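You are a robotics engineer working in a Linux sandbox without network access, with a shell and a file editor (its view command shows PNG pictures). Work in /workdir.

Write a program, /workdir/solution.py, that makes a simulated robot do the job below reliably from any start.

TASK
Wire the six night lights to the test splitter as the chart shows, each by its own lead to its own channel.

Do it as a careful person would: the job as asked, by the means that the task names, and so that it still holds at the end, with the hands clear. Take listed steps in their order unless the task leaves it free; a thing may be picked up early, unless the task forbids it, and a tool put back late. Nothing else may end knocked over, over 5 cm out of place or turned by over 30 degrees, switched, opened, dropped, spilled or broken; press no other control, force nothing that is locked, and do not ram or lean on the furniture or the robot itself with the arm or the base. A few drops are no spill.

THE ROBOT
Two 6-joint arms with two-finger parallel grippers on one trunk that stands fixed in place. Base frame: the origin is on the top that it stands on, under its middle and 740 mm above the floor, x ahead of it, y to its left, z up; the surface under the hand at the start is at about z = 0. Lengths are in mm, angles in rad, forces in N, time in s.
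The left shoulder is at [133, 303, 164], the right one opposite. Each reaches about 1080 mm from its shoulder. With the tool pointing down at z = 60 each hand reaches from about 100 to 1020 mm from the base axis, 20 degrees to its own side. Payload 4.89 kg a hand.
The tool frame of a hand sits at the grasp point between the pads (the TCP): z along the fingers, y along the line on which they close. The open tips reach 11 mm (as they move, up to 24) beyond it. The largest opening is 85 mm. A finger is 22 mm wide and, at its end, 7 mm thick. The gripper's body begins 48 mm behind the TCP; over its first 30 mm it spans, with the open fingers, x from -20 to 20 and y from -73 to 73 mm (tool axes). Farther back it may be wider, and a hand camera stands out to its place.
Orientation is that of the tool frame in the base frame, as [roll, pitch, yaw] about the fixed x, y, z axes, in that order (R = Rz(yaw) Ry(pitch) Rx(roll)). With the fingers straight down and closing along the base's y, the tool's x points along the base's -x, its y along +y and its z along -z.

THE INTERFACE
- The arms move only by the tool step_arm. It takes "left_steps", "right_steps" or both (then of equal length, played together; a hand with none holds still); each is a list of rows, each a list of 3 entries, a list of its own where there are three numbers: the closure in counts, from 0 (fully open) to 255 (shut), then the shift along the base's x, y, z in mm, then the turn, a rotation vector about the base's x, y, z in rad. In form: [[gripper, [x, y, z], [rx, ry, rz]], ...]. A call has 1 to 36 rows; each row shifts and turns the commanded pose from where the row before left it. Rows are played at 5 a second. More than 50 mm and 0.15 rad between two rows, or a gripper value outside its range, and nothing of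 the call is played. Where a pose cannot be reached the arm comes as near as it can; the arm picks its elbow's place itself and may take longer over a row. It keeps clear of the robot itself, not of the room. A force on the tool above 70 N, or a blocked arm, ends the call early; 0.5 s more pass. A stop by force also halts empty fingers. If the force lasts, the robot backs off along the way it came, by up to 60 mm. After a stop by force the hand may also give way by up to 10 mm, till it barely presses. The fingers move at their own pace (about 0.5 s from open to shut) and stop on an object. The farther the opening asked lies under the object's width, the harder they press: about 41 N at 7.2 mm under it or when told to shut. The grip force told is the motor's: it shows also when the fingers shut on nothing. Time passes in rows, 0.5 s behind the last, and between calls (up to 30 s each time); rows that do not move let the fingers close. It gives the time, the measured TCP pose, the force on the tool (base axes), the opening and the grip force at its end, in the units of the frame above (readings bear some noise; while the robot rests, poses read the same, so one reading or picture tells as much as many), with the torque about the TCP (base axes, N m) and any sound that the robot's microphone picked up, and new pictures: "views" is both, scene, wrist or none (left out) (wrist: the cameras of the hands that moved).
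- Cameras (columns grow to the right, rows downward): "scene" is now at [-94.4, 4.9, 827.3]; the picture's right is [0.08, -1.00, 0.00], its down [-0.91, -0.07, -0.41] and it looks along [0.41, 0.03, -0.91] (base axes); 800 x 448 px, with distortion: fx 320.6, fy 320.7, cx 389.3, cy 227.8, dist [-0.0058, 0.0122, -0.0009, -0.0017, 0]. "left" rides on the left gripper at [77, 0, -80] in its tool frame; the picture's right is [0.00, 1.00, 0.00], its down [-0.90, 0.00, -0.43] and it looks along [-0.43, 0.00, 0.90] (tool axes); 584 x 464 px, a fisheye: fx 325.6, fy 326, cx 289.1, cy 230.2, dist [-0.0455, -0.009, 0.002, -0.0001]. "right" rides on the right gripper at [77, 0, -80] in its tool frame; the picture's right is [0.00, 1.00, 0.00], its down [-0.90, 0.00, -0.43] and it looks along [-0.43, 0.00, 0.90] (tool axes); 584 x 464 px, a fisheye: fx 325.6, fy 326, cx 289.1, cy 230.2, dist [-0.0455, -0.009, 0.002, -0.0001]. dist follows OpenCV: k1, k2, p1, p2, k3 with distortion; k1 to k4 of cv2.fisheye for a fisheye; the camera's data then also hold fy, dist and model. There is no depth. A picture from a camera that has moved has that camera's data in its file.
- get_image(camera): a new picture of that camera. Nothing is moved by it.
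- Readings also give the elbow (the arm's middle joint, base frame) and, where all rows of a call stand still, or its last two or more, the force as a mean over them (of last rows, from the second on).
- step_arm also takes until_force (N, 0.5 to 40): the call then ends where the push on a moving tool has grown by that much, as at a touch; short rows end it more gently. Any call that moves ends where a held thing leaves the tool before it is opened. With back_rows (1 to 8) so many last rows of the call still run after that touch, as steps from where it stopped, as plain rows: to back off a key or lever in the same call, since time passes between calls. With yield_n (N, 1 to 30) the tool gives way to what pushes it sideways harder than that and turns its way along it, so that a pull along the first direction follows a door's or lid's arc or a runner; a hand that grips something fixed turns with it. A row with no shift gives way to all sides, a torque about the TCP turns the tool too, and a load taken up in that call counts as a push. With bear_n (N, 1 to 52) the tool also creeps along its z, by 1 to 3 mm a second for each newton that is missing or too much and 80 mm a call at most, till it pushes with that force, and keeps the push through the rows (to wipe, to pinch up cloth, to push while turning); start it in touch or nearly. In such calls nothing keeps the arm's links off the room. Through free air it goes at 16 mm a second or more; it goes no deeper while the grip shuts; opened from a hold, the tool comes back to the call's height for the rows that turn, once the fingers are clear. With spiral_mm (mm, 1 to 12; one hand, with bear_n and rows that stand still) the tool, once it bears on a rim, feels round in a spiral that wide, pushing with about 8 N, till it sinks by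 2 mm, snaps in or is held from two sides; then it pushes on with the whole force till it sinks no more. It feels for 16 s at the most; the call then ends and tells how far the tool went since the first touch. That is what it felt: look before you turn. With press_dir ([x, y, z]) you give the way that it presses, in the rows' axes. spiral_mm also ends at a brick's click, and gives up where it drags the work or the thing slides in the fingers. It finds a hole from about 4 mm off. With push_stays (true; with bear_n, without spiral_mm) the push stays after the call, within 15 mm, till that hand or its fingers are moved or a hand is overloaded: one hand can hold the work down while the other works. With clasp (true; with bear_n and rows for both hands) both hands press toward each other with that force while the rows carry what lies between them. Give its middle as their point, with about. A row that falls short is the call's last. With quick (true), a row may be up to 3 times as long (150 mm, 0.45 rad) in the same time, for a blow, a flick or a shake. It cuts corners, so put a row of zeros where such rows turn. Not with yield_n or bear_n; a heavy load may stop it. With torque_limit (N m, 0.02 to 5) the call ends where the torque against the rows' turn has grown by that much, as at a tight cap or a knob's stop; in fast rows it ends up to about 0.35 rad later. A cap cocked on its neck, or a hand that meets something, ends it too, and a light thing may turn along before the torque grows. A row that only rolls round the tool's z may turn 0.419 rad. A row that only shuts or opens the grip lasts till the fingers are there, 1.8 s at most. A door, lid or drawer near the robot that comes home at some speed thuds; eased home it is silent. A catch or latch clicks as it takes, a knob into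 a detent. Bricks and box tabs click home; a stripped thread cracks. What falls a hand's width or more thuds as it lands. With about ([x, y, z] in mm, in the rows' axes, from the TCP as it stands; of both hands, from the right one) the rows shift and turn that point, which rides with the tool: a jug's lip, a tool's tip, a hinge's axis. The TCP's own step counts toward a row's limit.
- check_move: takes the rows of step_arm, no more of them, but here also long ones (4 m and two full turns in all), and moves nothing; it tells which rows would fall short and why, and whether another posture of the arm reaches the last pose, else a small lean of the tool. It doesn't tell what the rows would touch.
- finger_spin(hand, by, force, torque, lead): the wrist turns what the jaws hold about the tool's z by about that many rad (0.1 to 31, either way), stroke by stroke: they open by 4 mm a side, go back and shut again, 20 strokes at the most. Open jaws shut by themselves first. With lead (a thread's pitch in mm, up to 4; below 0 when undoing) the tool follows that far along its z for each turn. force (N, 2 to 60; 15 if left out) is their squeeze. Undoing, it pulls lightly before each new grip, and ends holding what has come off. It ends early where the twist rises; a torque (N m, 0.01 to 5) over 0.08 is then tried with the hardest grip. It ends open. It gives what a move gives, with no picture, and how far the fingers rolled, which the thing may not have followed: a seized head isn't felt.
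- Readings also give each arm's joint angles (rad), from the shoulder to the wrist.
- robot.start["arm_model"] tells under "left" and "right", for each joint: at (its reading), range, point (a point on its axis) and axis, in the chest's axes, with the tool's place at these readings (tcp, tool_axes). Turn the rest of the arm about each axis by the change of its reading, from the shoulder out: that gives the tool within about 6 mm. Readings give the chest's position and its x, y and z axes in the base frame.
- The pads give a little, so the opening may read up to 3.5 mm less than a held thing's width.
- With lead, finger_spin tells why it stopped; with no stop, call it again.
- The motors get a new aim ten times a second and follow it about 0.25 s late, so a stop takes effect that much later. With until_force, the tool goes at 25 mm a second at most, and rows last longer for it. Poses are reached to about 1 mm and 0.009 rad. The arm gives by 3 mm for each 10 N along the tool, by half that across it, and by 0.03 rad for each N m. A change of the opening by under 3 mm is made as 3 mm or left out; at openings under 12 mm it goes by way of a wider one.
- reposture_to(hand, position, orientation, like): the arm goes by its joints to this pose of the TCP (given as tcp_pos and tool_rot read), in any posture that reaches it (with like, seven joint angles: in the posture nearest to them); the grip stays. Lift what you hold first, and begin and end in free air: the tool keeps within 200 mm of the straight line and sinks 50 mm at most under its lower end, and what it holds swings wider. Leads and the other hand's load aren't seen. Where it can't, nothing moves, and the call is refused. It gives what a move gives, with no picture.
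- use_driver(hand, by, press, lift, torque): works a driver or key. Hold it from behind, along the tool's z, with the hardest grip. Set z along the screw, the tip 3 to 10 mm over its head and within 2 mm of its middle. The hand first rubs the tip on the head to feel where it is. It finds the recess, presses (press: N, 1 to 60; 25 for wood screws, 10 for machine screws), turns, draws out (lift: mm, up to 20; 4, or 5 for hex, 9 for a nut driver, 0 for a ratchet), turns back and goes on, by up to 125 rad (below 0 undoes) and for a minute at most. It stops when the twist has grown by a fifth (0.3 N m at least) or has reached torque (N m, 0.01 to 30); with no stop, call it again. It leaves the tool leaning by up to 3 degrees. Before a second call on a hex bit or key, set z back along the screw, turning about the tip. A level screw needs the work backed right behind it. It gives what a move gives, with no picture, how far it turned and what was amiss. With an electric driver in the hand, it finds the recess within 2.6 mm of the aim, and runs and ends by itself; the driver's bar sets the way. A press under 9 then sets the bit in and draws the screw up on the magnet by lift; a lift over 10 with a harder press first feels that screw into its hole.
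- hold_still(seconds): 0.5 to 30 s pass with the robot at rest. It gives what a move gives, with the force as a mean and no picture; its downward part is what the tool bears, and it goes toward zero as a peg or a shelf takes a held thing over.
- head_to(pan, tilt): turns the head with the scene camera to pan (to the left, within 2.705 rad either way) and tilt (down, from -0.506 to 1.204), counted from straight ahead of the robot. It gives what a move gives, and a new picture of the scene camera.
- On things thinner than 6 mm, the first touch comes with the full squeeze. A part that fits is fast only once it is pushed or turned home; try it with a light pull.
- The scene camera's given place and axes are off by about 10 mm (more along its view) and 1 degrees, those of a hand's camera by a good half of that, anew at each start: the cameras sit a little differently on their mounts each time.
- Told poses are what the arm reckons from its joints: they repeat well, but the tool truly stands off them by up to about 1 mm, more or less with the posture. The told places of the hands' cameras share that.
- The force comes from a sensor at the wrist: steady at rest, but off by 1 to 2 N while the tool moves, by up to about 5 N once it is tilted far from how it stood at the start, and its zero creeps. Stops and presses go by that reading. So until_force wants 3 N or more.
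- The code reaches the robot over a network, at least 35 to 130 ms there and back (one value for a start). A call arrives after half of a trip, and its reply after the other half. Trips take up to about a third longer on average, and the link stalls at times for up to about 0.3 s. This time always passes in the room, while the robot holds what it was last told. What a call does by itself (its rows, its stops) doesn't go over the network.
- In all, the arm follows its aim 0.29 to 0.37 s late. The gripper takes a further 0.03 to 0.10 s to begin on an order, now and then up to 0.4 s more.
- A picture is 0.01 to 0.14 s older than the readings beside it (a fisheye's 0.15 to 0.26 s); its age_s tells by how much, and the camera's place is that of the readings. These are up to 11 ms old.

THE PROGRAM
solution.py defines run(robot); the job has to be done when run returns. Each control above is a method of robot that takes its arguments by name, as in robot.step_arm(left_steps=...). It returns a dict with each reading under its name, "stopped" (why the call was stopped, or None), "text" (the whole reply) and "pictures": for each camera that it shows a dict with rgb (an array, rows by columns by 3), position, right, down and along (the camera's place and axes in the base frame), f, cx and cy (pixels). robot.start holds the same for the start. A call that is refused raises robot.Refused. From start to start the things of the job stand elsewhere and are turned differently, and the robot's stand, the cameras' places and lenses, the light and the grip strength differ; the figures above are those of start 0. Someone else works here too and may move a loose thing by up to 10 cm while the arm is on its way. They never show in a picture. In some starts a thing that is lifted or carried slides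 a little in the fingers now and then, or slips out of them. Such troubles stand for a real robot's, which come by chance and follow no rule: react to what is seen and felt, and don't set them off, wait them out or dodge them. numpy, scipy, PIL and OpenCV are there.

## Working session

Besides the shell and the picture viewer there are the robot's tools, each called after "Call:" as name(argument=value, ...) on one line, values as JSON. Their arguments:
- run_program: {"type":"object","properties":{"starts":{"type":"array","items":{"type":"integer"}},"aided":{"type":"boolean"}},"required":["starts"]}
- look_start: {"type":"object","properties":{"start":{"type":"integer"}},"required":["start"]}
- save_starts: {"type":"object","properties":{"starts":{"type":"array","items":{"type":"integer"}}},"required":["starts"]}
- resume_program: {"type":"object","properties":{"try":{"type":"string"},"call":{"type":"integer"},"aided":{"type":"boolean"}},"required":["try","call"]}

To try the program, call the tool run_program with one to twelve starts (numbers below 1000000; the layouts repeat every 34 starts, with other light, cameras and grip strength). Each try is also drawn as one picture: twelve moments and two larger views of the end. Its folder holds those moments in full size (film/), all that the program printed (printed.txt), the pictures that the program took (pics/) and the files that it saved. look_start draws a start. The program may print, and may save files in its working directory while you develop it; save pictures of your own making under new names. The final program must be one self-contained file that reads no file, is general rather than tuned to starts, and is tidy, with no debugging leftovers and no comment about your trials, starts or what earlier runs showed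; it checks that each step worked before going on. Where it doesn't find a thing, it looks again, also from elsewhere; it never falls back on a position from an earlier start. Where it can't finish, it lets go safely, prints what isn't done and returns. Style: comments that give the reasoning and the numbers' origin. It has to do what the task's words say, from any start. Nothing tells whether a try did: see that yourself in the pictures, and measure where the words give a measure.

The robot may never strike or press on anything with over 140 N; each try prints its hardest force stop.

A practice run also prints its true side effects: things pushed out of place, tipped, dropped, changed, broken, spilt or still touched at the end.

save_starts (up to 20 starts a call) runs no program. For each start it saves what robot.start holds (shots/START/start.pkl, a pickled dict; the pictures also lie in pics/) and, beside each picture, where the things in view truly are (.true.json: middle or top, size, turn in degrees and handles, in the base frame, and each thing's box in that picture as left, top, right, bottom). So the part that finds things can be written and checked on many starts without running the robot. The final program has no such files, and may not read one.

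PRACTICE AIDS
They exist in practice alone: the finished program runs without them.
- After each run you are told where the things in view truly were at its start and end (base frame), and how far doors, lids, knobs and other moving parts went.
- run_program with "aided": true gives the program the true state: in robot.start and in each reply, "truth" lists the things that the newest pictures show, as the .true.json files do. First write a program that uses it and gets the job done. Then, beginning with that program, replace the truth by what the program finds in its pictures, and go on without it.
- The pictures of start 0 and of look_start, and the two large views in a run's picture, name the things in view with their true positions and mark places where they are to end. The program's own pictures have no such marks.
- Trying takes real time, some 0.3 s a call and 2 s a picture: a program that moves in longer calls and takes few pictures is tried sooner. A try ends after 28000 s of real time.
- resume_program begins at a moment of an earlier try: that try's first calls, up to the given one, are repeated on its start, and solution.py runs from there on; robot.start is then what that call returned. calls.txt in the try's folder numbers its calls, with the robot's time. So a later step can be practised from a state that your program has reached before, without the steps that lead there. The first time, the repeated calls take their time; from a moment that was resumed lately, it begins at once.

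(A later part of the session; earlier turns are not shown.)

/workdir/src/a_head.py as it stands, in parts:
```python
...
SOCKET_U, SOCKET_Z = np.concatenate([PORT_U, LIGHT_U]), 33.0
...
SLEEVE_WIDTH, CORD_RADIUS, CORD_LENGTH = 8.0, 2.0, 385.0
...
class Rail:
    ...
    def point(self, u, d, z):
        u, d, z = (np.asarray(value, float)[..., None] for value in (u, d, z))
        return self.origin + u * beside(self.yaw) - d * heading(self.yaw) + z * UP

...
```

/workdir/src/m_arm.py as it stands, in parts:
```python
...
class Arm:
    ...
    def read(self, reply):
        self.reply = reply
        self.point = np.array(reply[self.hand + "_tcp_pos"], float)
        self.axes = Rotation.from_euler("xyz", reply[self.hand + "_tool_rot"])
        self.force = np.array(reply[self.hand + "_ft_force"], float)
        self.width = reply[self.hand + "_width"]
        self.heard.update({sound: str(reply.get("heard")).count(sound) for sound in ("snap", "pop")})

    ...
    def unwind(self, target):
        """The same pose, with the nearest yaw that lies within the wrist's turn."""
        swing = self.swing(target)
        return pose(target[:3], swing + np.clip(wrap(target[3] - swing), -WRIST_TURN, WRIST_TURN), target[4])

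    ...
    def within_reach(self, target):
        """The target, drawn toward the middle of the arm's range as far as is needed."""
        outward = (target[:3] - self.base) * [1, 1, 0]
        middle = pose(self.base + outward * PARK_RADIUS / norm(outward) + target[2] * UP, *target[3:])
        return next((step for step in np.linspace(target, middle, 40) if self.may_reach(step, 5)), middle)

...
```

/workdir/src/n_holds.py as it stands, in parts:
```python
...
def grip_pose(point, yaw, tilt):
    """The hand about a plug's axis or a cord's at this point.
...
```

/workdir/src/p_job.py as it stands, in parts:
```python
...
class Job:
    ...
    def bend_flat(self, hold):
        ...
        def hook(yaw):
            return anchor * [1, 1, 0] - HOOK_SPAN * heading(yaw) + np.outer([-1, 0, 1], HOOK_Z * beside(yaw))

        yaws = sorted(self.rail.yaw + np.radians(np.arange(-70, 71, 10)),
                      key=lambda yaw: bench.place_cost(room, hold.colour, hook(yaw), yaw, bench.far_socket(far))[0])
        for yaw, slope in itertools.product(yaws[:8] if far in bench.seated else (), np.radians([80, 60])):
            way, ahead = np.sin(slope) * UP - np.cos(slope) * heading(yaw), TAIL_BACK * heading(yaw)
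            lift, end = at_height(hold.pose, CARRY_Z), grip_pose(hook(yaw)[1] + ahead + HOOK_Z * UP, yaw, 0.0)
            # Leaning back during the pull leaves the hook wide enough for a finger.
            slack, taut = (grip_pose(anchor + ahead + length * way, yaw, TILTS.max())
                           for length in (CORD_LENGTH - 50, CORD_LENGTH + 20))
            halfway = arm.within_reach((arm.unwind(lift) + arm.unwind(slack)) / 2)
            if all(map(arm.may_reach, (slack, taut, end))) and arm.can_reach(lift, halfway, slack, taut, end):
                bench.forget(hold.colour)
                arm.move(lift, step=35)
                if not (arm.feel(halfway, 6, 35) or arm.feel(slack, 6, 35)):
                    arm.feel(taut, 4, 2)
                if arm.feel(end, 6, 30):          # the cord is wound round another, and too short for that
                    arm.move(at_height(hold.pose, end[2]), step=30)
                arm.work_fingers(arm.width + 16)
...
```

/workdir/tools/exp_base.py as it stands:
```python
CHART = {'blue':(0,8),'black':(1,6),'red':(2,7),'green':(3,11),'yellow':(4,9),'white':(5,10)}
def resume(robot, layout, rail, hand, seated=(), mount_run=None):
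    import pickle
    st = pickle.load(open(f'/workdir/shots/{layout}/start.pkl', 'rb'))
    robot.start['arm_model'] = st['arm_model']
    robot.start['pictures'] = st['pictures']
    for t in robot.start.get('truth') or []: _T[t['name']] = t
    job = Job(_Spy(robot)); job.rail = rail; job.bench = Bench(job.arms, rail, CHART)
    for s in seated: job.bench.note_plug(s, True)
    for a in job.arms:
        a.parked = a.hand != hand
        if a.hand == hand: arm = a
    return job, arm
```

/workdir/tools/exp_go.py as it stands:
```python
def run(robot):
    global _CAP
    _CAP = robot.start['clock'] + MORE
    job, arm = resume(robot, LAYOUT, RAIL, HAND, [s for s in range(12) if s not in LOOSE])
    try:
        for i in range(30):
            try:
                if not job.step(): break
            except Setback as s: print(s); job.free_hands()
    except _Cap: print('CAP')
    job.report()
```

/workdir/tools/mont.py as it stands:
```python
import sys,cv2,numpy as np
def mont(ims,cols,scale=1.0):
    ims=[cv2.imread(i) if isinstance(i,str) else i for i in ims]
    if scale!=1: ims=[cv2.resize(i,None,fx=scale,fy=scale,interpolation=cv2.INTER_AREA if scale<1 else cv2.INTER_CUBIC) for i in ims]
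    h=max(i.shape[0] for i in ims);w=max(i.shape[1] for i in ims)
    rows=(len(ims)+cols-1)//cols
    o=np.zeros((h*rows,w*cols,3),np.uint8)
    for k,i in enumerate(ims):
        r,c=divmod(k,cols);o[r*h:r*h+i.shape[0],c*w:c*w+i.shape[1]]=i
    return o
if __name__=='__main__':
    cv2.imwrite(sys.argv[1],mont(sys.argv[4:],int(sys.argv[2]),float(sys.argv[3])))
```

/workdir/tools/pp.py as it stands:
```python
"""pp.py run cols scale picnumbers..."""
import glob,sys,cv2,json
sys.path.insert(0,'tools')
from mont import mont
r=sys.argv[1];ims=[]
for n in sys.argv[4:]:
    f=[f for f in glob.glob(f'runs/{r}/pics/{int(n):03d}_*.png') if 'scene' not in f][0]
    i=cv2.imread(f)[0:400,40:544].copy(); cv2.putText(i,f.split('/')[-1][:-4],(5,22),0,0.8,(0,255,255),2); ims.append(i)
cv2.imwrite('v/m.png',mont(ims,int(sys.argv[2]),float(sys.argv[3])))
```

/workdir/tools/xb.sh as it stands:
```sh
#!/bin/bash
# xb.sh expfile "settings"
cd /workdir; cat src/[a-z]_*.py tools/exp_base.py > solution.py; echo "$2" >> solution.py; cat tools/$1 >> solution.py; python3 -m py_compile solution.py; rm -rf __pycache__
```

View /workdir/v/m.png

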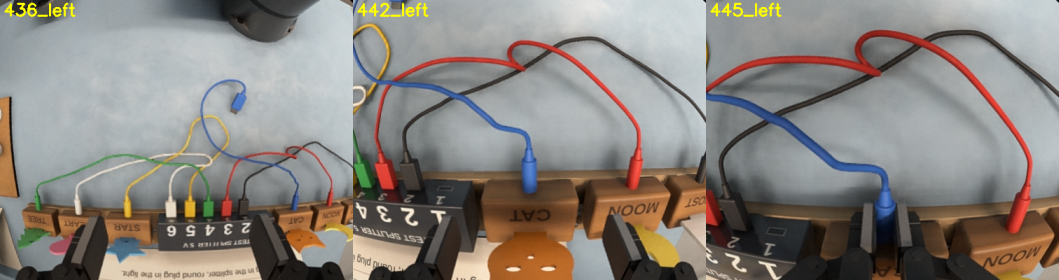

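```bash
cd /workdir; python - <<'EOF'
p='src/p_job.py'; s=open(p).read()
old=s[s.index("            # Leaning back during the pull"):s.index("            halfway = arm.within_reach((arm.unwind(lift)")]
new='''            slack, taut = (grip_pose(anchor + ahead + (CORD_LENGTH + more) * way, yaw, 0.0) for more in (-65, 10))
'''
s=s.replace(old,new)
open(p,'w').write(s)
EOF
tools/xb.sh exp_go.py "LAYOUT,RAIL,HAND,LOOSE,MORE=353,Rail(394.3,380.2,0.0),'right',(5,),500"
```

```text
(no output)
```

Call:
resume_program(try="037_start353", call=335, aided=true)

```text
start 353: the program ran to its end; ended at 1066 s after 70 calls; force stops 0; side effects: none; picture: runs/046_start353/film.png
truly, at the start (base frame, mm): black lead middle [313.0, 336.0, 2.0]; black flat plug middle [308.0, 453.0, 6.0], turned 173.0 degrees; black round plug middle [347.0, 448.0, 6.0], turned 173.0 degrees; red lead middle [49.0, 600.0, 2.0]; red flat plug middle [96.0, 707.0, 6.0], turned 146.0 degrees; red round plug middle [130.0, 685.0, 6.0], turned 146.0 degrees; blue lead middle [359.0, 133.0, 2.0]; blue flat plug middle [333.0, 245.0, 6.0], turned -174.0 degrees; blue round plug middle [370.0, 250.0, 6.0], turned -177.0 degrees; yellow lead middle [216.0, 110.0, 2.0]; yellow flat plug middle [230.0, 226.0, 6.0], turned 163.0 degrees; yellow round plug middle [268.0, 215.0, 6.0], turned 163.0 degrees; white lead middle [177.0, 231.0, 2.0]; white flat plug middle [177.0, 347.0, 6.0], turned 170.0 degrees; white round plug middle [217.0, 340.0, 6.0], turned 170.0 degrees; green lead middle [281.0, 512.0, 2.0]
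truly, at the end (base frame, mm): black lead middle [304.0, 573.0, 22.0]; black flat plug middle [381.0, 427.0, 33.0], turned 88.0 degrees; black round plug middle [381.0, 718.0, 33.0], turned -89.0 degrees; red lead middle [284.0, 516.0, 35.0]; red flat plug middle [381.0, 396.0, 33.0], turned 90.0 degrees; red round plug middle [381.0, 625.0, 33.0], turned -90.0 degrees; blue lead middle [284.0, 514.0, 22.0]; blue flat plug middle [381.0, 458.0, 33.0], turned 90.0 degrees; blue round plug middle [381.0, 532.0, 33.0], turned -90.0 degrees; yellow lead middle [270.0, 281.0, 13.0]; yellow flat plug middle [381.0, 334.0, 33.0], turned 90.0 degrees; yellow round plug middle [381.0, 228.0, 33.0], turned 90.0 degrees; white lead middle [346.0, 257.0, 33.0]; white flat plug middle [381.0, 303.0, 33.0], turned 90.0 degrees; white round plug middle [381.0, 135.0, 33.0], turned 90.0 degrees; green lead middle [318.0, 203.0, 15.0]
926s the white plug in the fingers is on edge
985s the white plug in the fingers is on edge
1066s All six lights are wired.
```

```bash
cd /workdir; r=$(ls runs | tail -1); python tools/sum.py $r | cut -c1-330; grep "find_plugs\|bend_flat" runs/$r/log.txt | cut -c1-170; tools/xb.sh exp_go.py "LAYOUT,RAIL,HAND,LOOSE,MORE=370,Rail(444.3,130.2,0.0),'right',(2,),500"
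```

```text
#11 921s L2 <right white flat ->5 at [117.1 151.3  25.5] yaw -99 tilt 0 c 0.0> w11.2 inhand[-0.6 -0.  15. ] tilt86
    926s PRINT the white plug in the fingers is on edge
#26 944s L2 <right white flat ->5 at [131.6 150.7  25.5] yaw -99 tilt 0 c 2.5> w10.8 inhand[-1.  -0.4 16.1] tilt85
    985s PRINT the white plug in the fingers is on edge
#47 1003s L3 <right white flat ->5 at [ 58.6 136.4  25.5] yaw -78 tilt 0 c 0.0> w18.8 inhand[-1.2  0.  17. ] tilt88 ~wz25./25.2 ~wz32.3/17.2 ~Pz24.6/17.2 ~wz24.5/16.8 |12:3.4 |19:5.7 |27:10.2* |32:10.2
    1066s PRINT All six lights are wired.
   = find_plugs  -> [<white flat [111. 147.] -101 s0.79 err[-5.0,-4.5,-91] z10>]
   = find_plugs  -> [<white flat [117. 149.] -99 s0.85 err[0.1,-2.2,-89] z10>]
   = find_plugs  -> [<white flat [125. 148.] -101 s0.77 err[-5.9,-2.7,-92] z10>]
   = find_plugs  -> [<white flat [131. 148.] -99 s0.83 err[0.4,-1.7,-90] z10>]
#28 945.4s move<bend_flat<square_up r [131.5 151.   89.9] F[ 1.5 -0.1  0. ] w10.8
#29 952.8s feel<bend_flat<square_up r [227.8 142.7 228.3] F[ 1.6 -0.2  0.2] w11.2 uf6
#30 960.4s feel<bend_flat<square_up r [322.7 135.2 367.6] F[ 1.7 -0.4  0.1] w11.2 uf6
#31 966.3s feel<bend_flat<square_up r [315.6 135.5 412.1] F[ 2.2 -0.2 -3.2] w10.8 uf4 STOP
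#32 983.5s feel<bend_flat<square_up r [ 92.8 135.2  65.5] F[ 1.9 -0.3  0.5] w10.8 uf6
#33 984.9s work_fingers<bend_flat<square_up r [ 92.7 135.1  65.5] F[ 2.2 -0.5  0.5] w26.8
   = find_plugs  -> [<white flat [ 55. 133.] -79 s0.65 err[0.7,-5.0,-1] z7>]
   = find_plugs  -> [<white flat [ 59. 134.] -78 s0.84 err[0.9,-1.1,0] z7>]
```

Call:
resume_program(try="037_start370", call=350, aided=true)

```text
start 370: the program ran to its end; ended at 1459 s after 264 calls; force stops 0; side effects: nl lead green a is still touched; picture: runs/047_start370/film.png
truly, at the start (base frame, mm): black lead middle [342.0, 25.0, 2.0]; black flat plug middle [325.0, 123.0, 6.0], turned -177.0 degrees; black round plug middle [365.0, 126.0, 6.0], turned -177.0 degrees; red lead middle [275.0, 261.0, 4.0]; red flat plug middle [237.0, 370.0, 6.0], turned -170.0 degrees; red round plug middle [271.0, 379.0, 6.0], turned -176.0 degrees; blue lead middle [365.0, -166.0, 2.0]; blue flat plug middle [342.0, -52.0, 6.0], turned -178.0 degrees; blue round plug middle [382.0, -51.0, 6.0], turned -178.0 degrees; yellow lead middle [257.0, -183.0, 2.0]; yellow flat plug middle [223.0, -71.0, 6.0], turned -173.0 degrees; yellow round plug middle [263.0, -66.0, 6.0], turned -173.0 degrees; white lead middle [256.0, 2.0, 4.0]; white flat plug middle [208.0, 87.0, 6.0], turned 174.0 degrees; white round plug middle [248.0, 83.0, 6.0], turned 174.0 degrees; green lead middle [289.0, 269.0, 4.0]
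truly, at the end (base frame, mm): black lead middle [361.0, 330.0, 16.0]; black round plug middle [431.0, 468.0, 33.0], turned -89.0 degrees; red lead middle [350.0, 261.0, 28.0]; red flat plug middle [430.0, 147.0, 33.0], turned -93.0 degrees; blue lead middle [334.0, 255.0, 19.0]; yellow lead middle [319.0, 29.0, 30.0]; yellow flat plug middle [431.0, 84.0, 33.0], turned 89.0 degrees; yellow round plug middle [431.0, -22.0, 33.0], turned 90.0 degrees; white lead middle [361.0, -58.0, 57.0]; white flat plug middle [431.0, 52.0, 33.0], turned 91.0 degrees; white round plug middle [431.0, -115.0, 33.0], turned 89.0 degrees; green lead middle [352.0, -20.0, 49.0]; green flat plug middle [327.0, 161.0, 64.0], turned 87.0 degrees; green round plug middle [429.0, -205.0, 34.0], turned 79.0 degrees; wiring chart middle [629.0, 130.0, 133.0], turned -90.0 degrees; head leaflet middle [564.0, -565.0, 133.0], turned -90.0 degrees
976s the red plug in the fingers is on edge
1027s the red plug in the fingers is on edge
1146s a finger came down on something
1180s a finger came down on something
1213s a finger came down on something
1275s the left arm was stopped: stopped in row 7 (left hand): the force on the tool changed by as much as was asked; the commanded pose now lies on the row's line, as far along as the tool got
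1321s the left arm was stopped: stopped in row 7 (left hand): the force on the tool changed by as much as was asked; the commanded pose now lies on the row's line, as far along as the tool got
1370s the left arm was stopped: stopped in row 8 (left hand): the force on the tool changed by as much as was asked; the commanded pose now lies on the row's line, as far along as the tool got
1417s the left arm was stopped: stopped in row 7 (left hand): the force on the tool changed by as much as was asked; the commanded pose now lies on the row's line, as far along as the tool got
1459s CAP
1459s Not done: the green lead's flat plug, the green lead's round plug.
```

```bash
cd /workdir; r=$(ls runs | tail -1); python tools/sum.py $r | cut -c1-330; grep "find_plugs\|bend_flat\|filled" runs/$r/log.txt | cut -c1-170; grep -n "12[45][0-9]\.[0-9] s\|12[56][0-9]\.[0-9] s" runs/041_start370/calls.txt; grep -n "^#13[0-9] \|^#14[0-9] " runs/041_start370/log.txt | cut -c1-120
```

```text
#11 972s L2 <right red flat ->2 at [216.5 251.8  25.5] yaw -63 tilt 0 c 0.0> w10.8 inhand[ 1.8 -0.6 15.9] tilt89
    976s PRINT the red plug in the fingers is on edge
#26 992s L2 <right red flat ->2 at [226.6 259.2  25.5] yaw -61 tilt 0 c 2.5> w10.8 inhand[ 0.6 -0.1 16.6] tilt88
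    1027s PRINT the red plug in the fingers is on edge
#47 1044s L3 <right red flat ->2 at [228.7  91.4  25.5] yaw -8 tilt 0 c 0.0> w16.8 inhand[-2.8  0.2 19.2] tilt90 ~wz25.2/24.8 ~wz31.6/17.2 ~Pz24.7/16.8 ~wz25./16.8 |12:4.3 |19:7.7 |27:9.0* |32:9.0
#75 1110s L4 <right red flat ->2 at [228.7  91.4  25.5] yaw -8 tilt 0 c 0.0> w1.6
    1146s PRINT a finger came down on something
    1180s PRINT a finger came down on something
    1213s PRINT a finger came down on something
#161 1248s L32 <left green flat ->3 at [427.4 115.3  52.5] yaw -3 tilt 0 c 36.5 land [224. -75.] tc2.9> w17.2
    1250s #162 1249.5s move<pull_out l [407.  115.5  55.5] F[0.7 0.8 0.1] w17.2 HEARD pop
    1275s PRINT the left arm was stopped: stopped in row 7 (left hand): the force on the tool changed by as much as was asked; the commanded pose now lies on the row's line, as far along as the tool got
#181 1290s L3 <left green flat ->3 at [324.9 133.   25.5] yaw 9 tilt 0 c 0.0 land [224. -75.] tc2.9> w16.8 ~wz25.4/24.8 ~wz31.2/17.2 ~Pz24.6/16.8 ~wz24.4/16.8
    1321s PRINT the left arm was stopped: stopped in row 7 (left hand): the force on the tool changed by as much as was asked; the commanded pose now lies on the row's line, as far along as the tool got
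#206 1337s L3 <left green flat ->3 at [322.  112.   25.5] yaw -1 tilt 0 c 2.5 land [224. -75.] tc2.9> w17.2 ~wz25./24.8 ~wz31.2/17.2 ~Pz24.4/16.8 ~wz24.9/16.8
    1370s PRINT the left arm was stopped: stopped in row 8 (left hand): the force on the tool changed by as much as was asked; the commanded pose now lies on the row's line, as far along as the tool got
#231 1386s L3 <left green flat ->3 at [325.7 134.1  25.5] yaw 6 tilt 0 c 10.0 land [224. -75.] tc2.9> w16.8 ~wz25.9/24.8 ~wz31.4/16.8 ~Pz24.4/16.8 ~wz24.6/16.8
    1417s PRINT the left arm was stopped: stopped in row 7 (left hand): the force on the tool changed by as much as was asked; the commanded pose now lies on the row's line, as far along as the tool got
#256 1432s L3 <left green flat ->3 at [274.4 111.6  25.5] yaw 13 tilt 0 c 0.0 land [224. -75.] tc2.9> w17.2 ~wz25.1/24.8 ~wz31.2/17.2 ~Pz24.2/16.8 ~wz24.4/16.8
    1459s PRINT CAP
    1459s PRINT Not done: the green lead's flat plug, the green lead's round plug.
   = find_plugs  -> [<red flat [215. 256.] -63 s0.79 err[-0.1,-3.1,90] z9>]
   = find_plugs  -> [<red flat [218. 250.] -63 s0.85 err[0.1,3.8,90] z9>]
   = find_plugs  -> [<red flat [225. 261.] -61 s0.81 err[0.2,-1.1,89] z9>]
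   = find_plugs  -> [<red flat [228. 257.] -61 s0.85 err[-0.1,3.5,89] z9>]
#28 993.1s move<bend_flat<square_up r [227.  258.5  89.8] F[ 0.4 -0.6 -0.2] w10.8
#29 999.0s feel<bend_flat<square_up r [272.4 264.6 209.8] F[ 0.7 -1.  -0.3] w11.2 uf6
#30 1004.9s feel<bend_flat<square_up r [318.1 268.8 329. ] F[ 0.7 -1.2 -0.6] w11.2 uf6
#31 1011.7s feel<bend_flat<square_up r [300.8 246.1 376.7] F[ 1.9  0.5 -2.8] w10.8 uf4 STOP
#32 1025.5s feel<bend_flat<square_up r [238.3 173.4  65.1] F[ 0.9 -0.9  0.2] w10.8 uf6
#33 1026.9s work_fingers<bend_flat<square_up r [238.4 173.4  65. ] F[ 1.  -0.9 -0.1] w26.8
   = find_plugs  -> [<red flat [230.  91.] -8 s0.81 err[0.6,1.1,179] z6>]
   = find_plugs  -> [<red flat [231.  91.] -8 s0.84 err[-0.3,0.9,179] z6>]
   = filled  yellow 9 -> True
   = filled  white 10 -> True
   = filled  green 11 -> False
   = filled  blue 0 -> True
   = filled  black 1 -> True
   = filled  red 2 -> True
   = filled  green 3 -> True
   = filled  yellow 4 -> True
   = filled  white 5 -> True
   = filled  blue 8 -> True
   = filled  black 6 -> True
   = filled  red 7 -> True
   = find_plugs  -> []
   = find_plugs  -> []
   = find_plugs  -> []
   = find_plugs  -> []
   = find_plugs  -> []
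   = find_plugs  -> []
   = find_plugs  -> []
   = find_plugs  -> []
   = find_plugs  -> []
   = find_plugs  -> []
   = find_plugs  -> []
   = find_plugs  -> []
   = find_plugs  -> []
   = find_plugs  -> []
   = find_plugs  -> []
   = find_plugs  -> []
   = find_plugs  -> []
   = find_plugs  -> []
   = find_plugs  -> []
   = find_plugs  -> []
   = find_plugs  -> []
   = find_plugs  -> []
   = find_plugs  -> []
   = find_plugs  -> []
   = find_plugs  -> []
   = find_plugs  -> []
   = find_plugs  -> []
   = find_plugs  -> []
   = find_plugs  -> [<green flat [327. 133.] 10 s0.85 err[-103.4,23.1,8] z33>]
   = find_plugs  -> [<green flat [327. 133.] 9 s0.86 err[-102.8,23.0,7] z33>]
   = find_plugs  -> [<green flat [324. 112.] -2 s0.85 err[-107.0,1.3,-4] z33>]
   = find_plugs  -> [<green flat [324. 112.] -1 s0.86 err[-106.5,1.6,-3] z33>]
   = find_plugs  -> [<green flat [327. 134.] 4 s0.83 err[-102.8,24.0,2] z33>]
   = find_plugs  -> [<green flat [328. 134.] 6 s0.83 err[-102.0,24.0,4] z33>]
   = find_plugs  -> [<green flat [276. 112.] 11 s0.84 err[-155.0,3.7,9] z33>]
   = find_plugs  -> [<green flat [277. 112.] 13 s0.85 err[-154.1,3.5,11] z33>]
482:482 1249.5 s step_arm
483:483 1250.7 s step_arm
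484:484 1252.6 s step_arm
485:485 1253.9 s step_arm
486:486 1255.3 s step_arm
487:487 1255.4 s check_move
488:488 1257.5 s step_arm
489:489 1259.5 s check_move
490:490 1259.5 s check_move
491:491 1259.6 s check_move
492:492 1261.8 s step_arm
493:493 1263.6 s check_move
494:494 1263.7 s check_move
495:495 1265.1 s step_arm
496:496 1267.0 s step_arm
497:497 1268.4 s step_arm
154:#130 1218.0s move<pull_out l [406.2  85.   55.9] F[0.5 0.9 0.7] w17.2 HEARD pop
155:#131 1234.0s move<carry l [426.8  84.1 424.4] F[ 0.  -0.2 -4.4] w16.8 uf6 STOP
156:#132 1249.5s move<carry<set_down l [322.9  85.5  81.4] F[0.  1.3 0.4] w16.8 uf6
157:#133 1250.7s move<set_down l [322.3  85.   45.5] F[0.2 1.9 1. ] w16.8
158:#134 1252.6s feel<set_down l [322.6  84.9  28.6] F[0.1 1.4 1.5] w16.8 uf5 STOP
159:#135 1253.9s work_fingers<set_down l [322.6  84.9  28.6] F[-0.3  1.4  0.8] w32.8
160:#136 1255.3s move<rise<let_go<set_down l [322.2  84.7 110. ] F[-0.1  1.4  0.3] w32.8
162:#138 1257.5s move<look_from<scan<survey l [346.4 204.6 279.9] F[-0.2  1.8  0.1] w85.2 PIC
166:#142 1261.8s move<look_from<scan<close_in l [322.6  91.8 109.4] F[-0.2  1.5  0.5] w85.2 PIC
169:#145 1265.1s move<take l [324.3  92.3  51.6] F[-0.2  1.9  0.5] w24.8
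170:#146 1267.0s feel<take l [324.5  92.1  25.9] F[0.  1.9 0.8] w24.8 uf6
171:#147 1268.4s work_fingers<take l [324.5  92.1  26. ] F[0.2 1.6 0.8] w20.0 PIC inhand[-0.5  0.  16. ] tilt90
172:#148 1270.5s work_fingers<press_flat l [324.5  92.1  26. ] F[0.  1.5 0.3] w25.2
173:#149 1271.5s move<press_flat l [324.3  92.3  31.1] F[-0.1  1.4 -0.2] w25.2
```

```bash
cd /workdir; mkdir -p old/v23; cp src/* old/v23/; sed -n '/#5[5-9] /,/#7[0-9] .*let_go/p' runs/047_start370/log.txt | cut -c1-190 | head -50; ls runs/047_start370/pics | grep png | head -24 | tr '\n' ' '; grep " PIC" runs/047_start370/log.txt | cut -d' ' -f1,3 | head -22 | tr '\n' ' '
```

```text
#55 1065.0s move<carry<sight_socket<plug_in r [407.9 145.6  80.1] F[ 0.6 -1.   0.4] w16.8 uf12 tip[-11.51  -0.06  27.85] rot[0.1 0.3 0. ]
#56 1067.3s feel<sight_socket<plug_in r [407.  145.9  51.3] F[ 0.8 -1.   0.6] w16.8 uf8 tip[-12.28   0.16  -0.78] rot[-0.1 -0.1 -0. ] PIC inhand[-1.   0.1 19.3] tilt90
   = find_socket 2 [ 0.86 -0.39] 0.86 Rail(444.30,130.20,0.00000)
#57 1068.8s feel<plug_in r [415.3 147.   52.1] F[ 0.7 -0.9  0.4] w16.8 uf6 tip[-4.88  0.17  0.02] rot[-0.1 -0.1 -3.4]
#58 1071.4s feel<press<push<push<plug_in r [424.7 146.9  52.6] F[ 0.5 -1.   0.6] w16.8 uf12 STOP tip[4.34 0.08 0.3 ] rot[-0.1  0.4 -3.4]
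#59 1073.9s feel<press<push<push<plug_in r [428.1 146.8  52.5] F[ 6.4 -0.2 -1. ] w16.8 uf19 STOP tip[7.68 0.15 0.1 ] rot[ 0.1  0.6 -3.2]
#60 1076.7s feel<press<push<push<plug_in r [429.5 146.7  52.8] F[-0.5 -0.4  0.1] w16.8 uf27 STOP HEARD snap tip[8.96 0.01 0.25] rot[-0.2  1.  -3.1]
#61 1079.2s feel<press<push<push<plug_in r [429.6 146.4  52.8] F[-1.1 -0.5  0. ] w16.8 uf32 STOP tip[ 9.03 -0.08  0.2 ] rot[ 0.2  1.1 -2.9]
#62 1080.9s work_fingers<let_go<plug_in r [429.1 146.4  53.3] F[-0.9 -1.   1.9] w22.4 tip[ 8.75 -0.36  1.  ] rot[ 0.1  0.4 -3.4]
#63 1082.1s move<rise<let_go<plug_in r [429.4 146.5 109. ] F[ 1.  -1.   0.1] w22.8 tip[ 9.09 -0.26 56.75] rot[ 0.1  0.3 -3.4]
#65 1084.5s move<look_from<scan<inspect r [ 440.2 -115.   200.2] F[ 0.1 -1.2  0. ] w85.2 PIC
   = filled  yellow 9 -> True
   = filled  white 10 -> True
   = filled  green 11 -> False
#67 1087.7s move<look_from<scan<inspect r [454.1 129.3 200. ] F[ 0.3 -1.5 -0.1] w85.2 PIC
   = filled  blue 0 -> True
   = filled  black 1 -> True
   = filled  red 2 -> True
   = filled  green 3 -> True
   = filled  yellow 4 -> True
   = filled  white 5 -> True
#68 1093.7s move<park<give_way_to<look_from<scan r [ 449.6 -644.7  379.9] F[ 0.9 -1.   0.3] w85.2
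#70 1100.1s move<look_from<scan<inspect l [467.6 373.9 200.6] F[-0.2  2.4  0.5] w85.2 PIC
   = find_mount  -> [[ 5.6   3.15 -6.32 -0.01  0.   -0.01] 0.99]
   = filled  blue 8 -> True
   = filled  black 6 -> True
   = filled  red 7 -> True
#72 1105.8s move<look_from<press_home l [ 382.9 -205.9  109.1] F[-0.4  1.4  0.9] w85.2 PIC
#73 1107.0s move<take<press_home l [ 383.9 -205.    78.3] F[0.1 1.5 0.7] w22.4
#74 1109.0s feel<take<press_home l [ 384.  -205.1   52.6] F[0.1 0.7 1.2] w22.4 uf6
#75 1110.3s work_fingers<take<press_home l [ 383.5 -205.2   52.8] F[0.7 1.4 1.5] w1.6 PIC
#76 1111.7s work_fingers<press_home<_devstep l [ 383.6 -205.2   52.8] F[-0.1  0.9  0.8] w21.6
#77 1112.9s move<rise<let_go<press_home l [ 383.2 -205.3  109.9] F[0.1 1.3 0. ] w21.6
396_right.png 398_right.png 402_right.png 407_right.png 413_right.png 417_right.png 422_right.png 433_right.png 437_right.png 441_right.png 444_right.png 454_right.png 463_right.png 465_right.png 468_left.png 470_left.png 473_left.png 477_left.png 479_left.png 481_left.png 484_left.png 486_left.png 488_left.png 490_left.png #2 move<look_from<scan<survey #6 move<look_from<scan<close_in #11 work_fingers<take #17 move<look_from<scan<survey #21 move<look_from<scan<close_in #26 work_fingers<take #36 move<look_from<scan<survey #40 move<look_from<scan<close_in #44 move<look_from<close_in #47 work_fingers<take #56 feel<sight_socket<plug_in #65 move<look_from<scan<inspect #67 move<look_from<scan<inspect #70 move<look_from<scan<inspect #72 move<look_from<press_home #75 work_fingers<take<press_home #79 move<look_from<scan<survey #81 move<look_from<scan<survey #83 move<look_from<scan<survey #85 move<look_from<scan<survey<close_in #87 move<look_from<scan<survey<close_in #89 move<look_from<scan<survey<close_in 
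```

```bash
cd /workdir; python - <<'EOF'
p='tools/exp_base.py'; s=open(p).read()
s=s.replace("    for s in seated: job","    rail.sightings = {s: (rail.point(SOCKET_U[s], 0, SOCKET_Z), 0.5) for s in range(12)}\n    for s in seated: job")
open(p,'w').write(s)
EOF
tools/xb.sh exp_go.py "LAYOUT,RAIL,HAND,LOOSE,MORE=370,Rail(444.3,130.2,0.0),'left',(4,),400"
```

```text
(no output)
```

Call:
resume_program(try="041_start370", call=486, aided=true)

```text
start 370: the program ran to its end; ended at 1657 s after 198 calls; force stops 2, the hardest at 70 N; side effects: none; picture: runs/048_start370/film.png
truly, at the start (base frame, mm): black lead middle [342.0, 25.0, 2.0]; black flat plug middle [325.0, 123.0, 6.0], turned -177.0 degrees; black round plug middle [365.0, 126.0, 6.0], turned -177.0 degrees; red lead middle [275.0, 261.0, 4.0]; red flat plug middle [237.0, 370.0, 6.0], turned -170.0 degrees; red round plug middle [271.0, 379.0, 6.0], turned -176.0 degrees; blue lead middle [365.0, -166.0, 2.0]; blue flat plug middle [342.0, -52.0, 6.0], turned -178.0 degrees; blue round plug middle [382.0, -51.0, 6.0], turned -178.0 degrees; yellow lead middle [257.0, -183.0, 2.0]; yellow flat plug middle [223.0, -71.0, 6.0], turned -173.0 degrees; yellow round plug middle [263.0, -66.0, 6.0], turned -173.0 degrees; white lead middle [256.0, 2.0, 4.0]; white flat plug middle [208.0, 87.0, 6.0], turned 174.0 degrees; white round plug middle [248.0, 83.0, 6.0], turned 174.0 degrees; green lead middle [289.0, 269.0, 4.0]
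truly, at the end (base frame, mm): black lead middle [362.0, 330.0, 15.0]; black flat plug middle [431.0, 177.0, 33.0], turned 88.0 degrees; black round plug middle [431.0, 468.0, 33.0], turned -91.0 degrees; red lead middle [339.0, 260.0, 29.0]; blue lead middle [335.0, 250.0, 20.0]; blue round plug middle [431.0, 282.0, 32.0], turned 88.0 degrees; yellow lead middle [238.0, -13.0, 20.0]; yellow flat plug middle [105.0, 79.0, 9.0], turned -49.0 degrees; yellow round plug middle [430.0, -22.0, 34.0], turned 90.0 degrees; white lead middle [348.0, -53.0, 27.0]; white round plug middle [431.0, -115.0, 33.0], turned 89.0 degrees; green lead middle [389.0, -54.0, 25.0]; green round plug middle [431.0, -207.0, 33.0], turned 89.0 degrees; head leaflet middle [564.0, -565.0, 133.0], turned -90.0 degrees; mirror block middle [315.0, -565.0, 31.0], turned -90.0 degrees; carriage plate middle [400.0, -418.0, 19.0], turned -90.0 degrees
1284s the yellow plug in the fingers is on edge
1348s the yellow plug in the fingers is on edge
1379s the yellow plug in the fingers is on edge
1449s the yellow plug in the fingers is on edge
1479s the yellow plug in the fingers is on edge
1549s the yellow plug in the fingers is on edge
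1579s the yellow plug in the fingers is on edge
1648s the yellow plug in the fingers is on edge
1657s CAP
1657s Not done: the yellow lead's flat plug.
```

```bash
cd /workdir; r=$(ls runs | tail -1); python tools/sum.py $r | cut -c1-330; grep "find_plugs\|bend_flat\|filled.*False" runs/$r/log.txt | cut -c1-170 | head -40
```

```text
#11 1271s L2 <left yellow flat ->4 at [323.4  92.   25.5] yaw -10 tilt 0 c 0.0> w20.0 inhand[-2.3 -0.4 15. ] tilt90 ~wz24.9/25.2 ~wz31.5/19.6 ~Pz24.6/12.4S!! ~wz24.6/11.2
    1284s PRINT the yellow plug in the fingers is on edge
#31 1298s L2 <left yellow flat ->4 at [331.2 128.7  25.5] yaw -12 tilt 0 c 0.0> w19.6 inhand[-2.3 -0.7 15.8] tilt90 ~wz25.8/24.8 ~wz32./15.2 ~Pz24.5/15.2 ~wz24.6/10.8
    1348s PRINT the yellow plug in the fingers is on edge
#58 1366s L3 <left yellow flat ->4 at [210.1 175.   25.5] yaw 9 tilt 0 c 0.0> w20.0 inhand[-3.7 -0.4 16.1] tilt90 ~wz26./25.2 ~wz31.1/15.2 ~Pz24.2/11.6S ~wz24.7/10.8
    1379s PRINT the yellow plug in the fingers is on edge
#80 1396s L3 <left yellow flat ->4 at [207.4 155.   25.5] yaw 4 tilt 0 c 2.5> w19.6 inhand[-3.6  0.1 14.8] tilt90 ~wz24.7/24.8 ~wz31.7/14.8 ~Pz24.3/15.6 ~wz24.5/11.2
    1449s PRINT the yellow plug in the fingers is on edge
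#107 1465s L3 <left yellow flat ->4 at [210.2 191.8  25.5] yaw 11 tilt 0 c 2.5> w20.0 inhand[-4.  -0.6 15.5] tilt90 ~wz25.4/25.2 ~wz31.6/15.6 ~Pz24.4/12.8 ~wz24.6/10.8
    1479s PRINT the yellow plug in the fingers is on edge
#130 1496s L3 <left yellow flat ->4 at [206.4 197.4  25.5] yaw 9 tilt 0 c 10.0> w20.4 inhand[-2.9  0.3 17.3] tilt90 ~wz26.2/25.2 ~wz32.1/14.0 ~Pz24.5/12.0S ~wz24.4/10.8
    1549s PRINT the yellow plug in the fingers is on edge
#156 1566s L3 <left yellow flat ->4 at [152.  168.   25.5] yaw 30 tilt 0 c 0.0> w20.0 inhand[-3.1  0.5 16.5] tilt90 ~wz25.5/25.2 ~wz31.4/15.6 ~Pz24.4/12.0S ~wz24.4/11.2
    1579s PRINT the yellow plug in the fingers is on edge
#178 1596s L3 <left yellow flat ->4 at [155.7 148.2  25.5] yaw 10 tilt 0 c 2.5> w20.0 inhand[-3.4 -0.  16.3] tilt90 ~wz25.4/25.2 ~wz32.3/18.0S!! ~Pz24.4/16.0 ~wz24.6/11.2
    1648s PRINT the yellow plug in the fingers is on edge
    1657s PRINT CAP
    1657s PRINT Not done: the yellow lead's flat plug.
   = find_plugs  -> [<yellow flat [323.  92.] -11 s0.83 err[-1.7,-0.1,0] z10>]
   = find_plugs  -> [<yellow flat [326.  92.] -10 s0.81 err[0.9,-0.2,1] z10>]
   = find_plugs  -> [<yellow flat [331. 129.] -13 s0.82 err[-1.9,0.2,0] z10>]
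   = find_plugs  -> [<yellow flat [334. 128.] -12 s0.81 err[0.6,0.3,1] z10>]
#39 1308.4s move<bend_flat<square_up l [331.6 129.4  89.9] F[-0.1  2.1 -0.2] w10.8
#40 1315.3s feel<bend_flat<square_up l [356.1  64.6 228.2] F[ 0.2  2.  -0.3] w10.8 uf6
#41 1322.3s feel<bend_flat<square_up l [380.4   0.5 367.9] F[ 0.3  1.7 -0.5] w10.8 uf6
#42 1329.4s feel<bend_flat<square_up l [371.8   6.1 423. ] F[ 0.4  1.6 -3.3] w10.8 uf4 STOP
#43 1347.0s feel<bend_flat<square_up l [205.4 148.9  66.2] F[0.1 1.4 0. ] w10.8 uf6
#44 1348.3s work_fingers<bend_flat<square_up l [205.5 148.9  66.1] F[ 0.5  1.7 -0.1] w26.8
   = find_plugs  -> [<yellow flat [210. 176.] 9 s0.84 err[3.3,-1.7,-179] z10>]
   = find_plugs  -> [<yellow flat [213. 175.] 9 s0.79 err[1.4,-0.6,-179] z10>]
   = find_plugs  -> [<yellow flat [207. 155.] 5 s0.84 err[3.9,-0.1,-178] z10>]
   = find_plugs  -> [<yellow flat [210. 155.] 4 s0.81 err[1.1,-0.3,-179] z10>]
#88 1407.1s move<bend_flat<square_up l [207.7 155.1  89.8] F[0.  1.9 0.1] w11.2
#89 1415.1s feel<bend_flat<square_up l [294.   77.9 228.6] F[-0.2  2.  -0.3] w11.2 uf6
#90 1423.2s feel<bend_flat<square_up l [381.6  -0.2 368.7] F[ 0.1  2.2 -0.2] w10.8 uf6
#91 1430.2s feel<bend_flat<square_up l [372.4   6.  423.2] F[ 0.1  1.4 -3.1] w10.8 uf4 STOP
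#92 1447.8s feel<bend_flat<square_up l [205.  148.3  65.9] F[-0.1  1.9  0.7] w10.8 uf6
#93 1449.2s work_fingers<bend_flat<square_up l [205.  148.3  65.8] F[-0.2  1.9  0.9] w26.4
   = find_plugs  -> [<yellow flat [211. 192.] 12 s0.79 err[3.3,-1.1,-178] z10>]
   = find_plugs  -> [<yellow flat [213. 192.] 11 s0.80 err[1.3,-0.5,-179] z10>]
   = find_plugs  -> [<yellow flat [207. 197.] 9 s0.79 err[3.1,-0.6,-178] z9>]
   = find_plugs  -> [<yellow flat [209. 198.] 9 s0.78 err[1.1,-0.9,-178] z9>]
#137 1506.1s move<bend_flat<square_up l [207.  197.8  89.9] F[-0.1  2.2  0.2] w10.8
#138 1514.6s feel<bend_flat<square_up l [290.8  96.5 229.1] F[0.1 2.4 0.1] w10.8 uf6
#139 1523.0s feel<bend_flat<square_up l [377.4  -4.2 367.9] F[-0.2  1.9  0.5] w10.8 uf6
#140 1529.9s feel<bend_flat<square_up l [368.8   1.2 420.7] F[ 0.6  1.8 -2.2] w10.8 uf4 STOP
#141 1547.3s feel<bend_flat<square_up l [178.9 110.7  66. ] F[-0.2  2.1  1.4] w10.8 uf6
#142 1548.7s work_fingers<bend_flat<square_up l [178.9 110.8  66. ] F[-0.2  1.9  1. ] w26.8
   = find_plugs  -> [<yellow flat [150. 169.] 31 s0.81 err[4.1,-1.9,-177] z9>]
   = find_plugs  -> [<yellow flat [154. 169.] 30 s0.78 err[0.6,-0.6,-178] z9>]
   = find_plugs  -> [<yellow flat [155. 148.] 11 s0.81 err[3.9,-0.8,-178] z9>]
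   = find_plugs  -> [<yellow flat [158. 149.] 10 s0.79 err[0.7,-0.8,-179] z9>]
#186 1605.8s move<bend_flat<square_up l [156.1 148.9  89.9] F[-0.3  2.2  0.6] w11.2
#187 1614.4s feel<bend_flat<square_up l [264.7  66.3 228.7] F[-0.5  2.5  0.9] w11.2 uf6
#188 1622.9s feel<bend_flat<square_up l [373.3 -16.3 367.3] F[-0.6  2.5  0.3] w11.2 uf6
#189 1629.6s feel<bend_flat<square_up l [365.2 -13.5 422.1] F[ 0.4  2.1 -2.1] w11.2 uf4 STOP
#190 1647.2s feel<bend_flat<square_up l [147.8  23.5  65.9] F[0.2 2.1 1.7] w11.2 uf6
#191 1648.5s work_fingers<bend_flat<square_up l [147.8  23.5  65.9] F[0.2 2.1 2. ] w27.6
```

```bash
cd /workdir; r=048_start370; grep -B4 -A2 '!!' runs/$r/log.txt | grep '^#' | cut -c1-250; grep " PIC" runs/$r/log.txt | cut -d' ' -f1 | tr '\n' ' ';  ls runs/$r/pics | grep png | tr '\n' ' '
```

```text
#11 1270.6s work_fingers<take l [322.8  91.9  25. ] F[-0.1  1.7  0.7] w20.0 PIC inhand[-2.3 -0.4 15. ] tilt90
#12 1272.6s work_fingers<press_flat<square_up l [322.8  91.9  24.9] F[-0.1  1.8  0.6] w25.2
#13 1273.6s move<press_flat<square_up l [323.6  92.3  31.6] F[-0.2  1.8 -0.2] w25.2
#14 1275.0s work_fingers<press_flat<square_up l [323.5  92.3  31.5] F[-0.1  1.6 -0.1] w19.6
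#15 1277.9s feel<press<press_flat<square_up l [323.9  91.5  24.6] F[0.  1.7 4.7] w12.4 uf40 STOP !!stopped in row 12 (left hand): the force on the tool passed its limit at 70 N (the readings are from after the stop); the commanded pose is now the mea
#16 1279.2s work_fingers<press_flat<square_up l [323.6  91.5  24.6] F[-0.1  1.5  0.6] w11.2
#17 1280.6s work_fingers<topple<square_up l [323.7  91.5  24.6] F[0.2 1.4 0.2] w20.0
#177 1594.1s feel<take l [155.8 148.4  25.2] F[-0.1  2.1  1.2] w25.6 uf6
#178 1595.5s work_fingers<take l [155.7 148.5  25.3] F[-0.6  2.3  1. ] w20.0 PIC inhand[-3.4 -0.  16.3] tilt90
#179 1596.9s work_fingers<press_flat<square_up l [155.8 148.4  25.4] F[-0.2  2.4  1.4] w25.2
#180 1597.8s move<press_flat<square_up l [155.9 148.1  31.6] F[-0.3  2.1  0.7] w25.2
#181 1598.8s work_fingers<press_flat<square_up l [156.  147.4  32.3] F[0.2 2.1 1.6] w18.0 STOP !!stopped in row 1 (left hand): the force on the tool passed its limit at 70 N (the readings are from after the stop); the commanded pose is now the measur
#182 1602.0s feel<press<press_flat<square_up l [155.6 147.5  24.4] F[-5.1  7.8 30.7] w16.0 uf40
#183 1603.0s press<press_flat<square_up l [155.6 147.7  24.5] F[0.1 2.8 1.9] w14.8
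#2 #6 #11 #22 #26 #31 #47 #51 #55 #58 #69 #73 #77 #80 #96 #100 #104 #107 #119 #123 #127 #130 #145 #149 #153 #156 #167 #171 #175 #178 #194 #198 540_left.png 544_left.png 549_left.png 560_left.png 564_left.png 569_left.png 586_left.png 590_left.png 594_left.png 597_left.png 608_left.png 613_left.png 617_left.png 620_left.png 636_left.png 640_left.png 645_left.png 648_left.png 660_left.png 664_left.png 668_left.png 671_left.png 687_left.png 691_left.png 695_left.png 698_left.png 709_left.png 713_left.png 717_left.png 720_left.png 737_left.png 741_left.png 
```

```bash
cd /workdir; python tools/pp.py 048_start370 4 0.75 544 549 590 594 597 617 645 648 695 698 717 741
```

```text
(no output)
```

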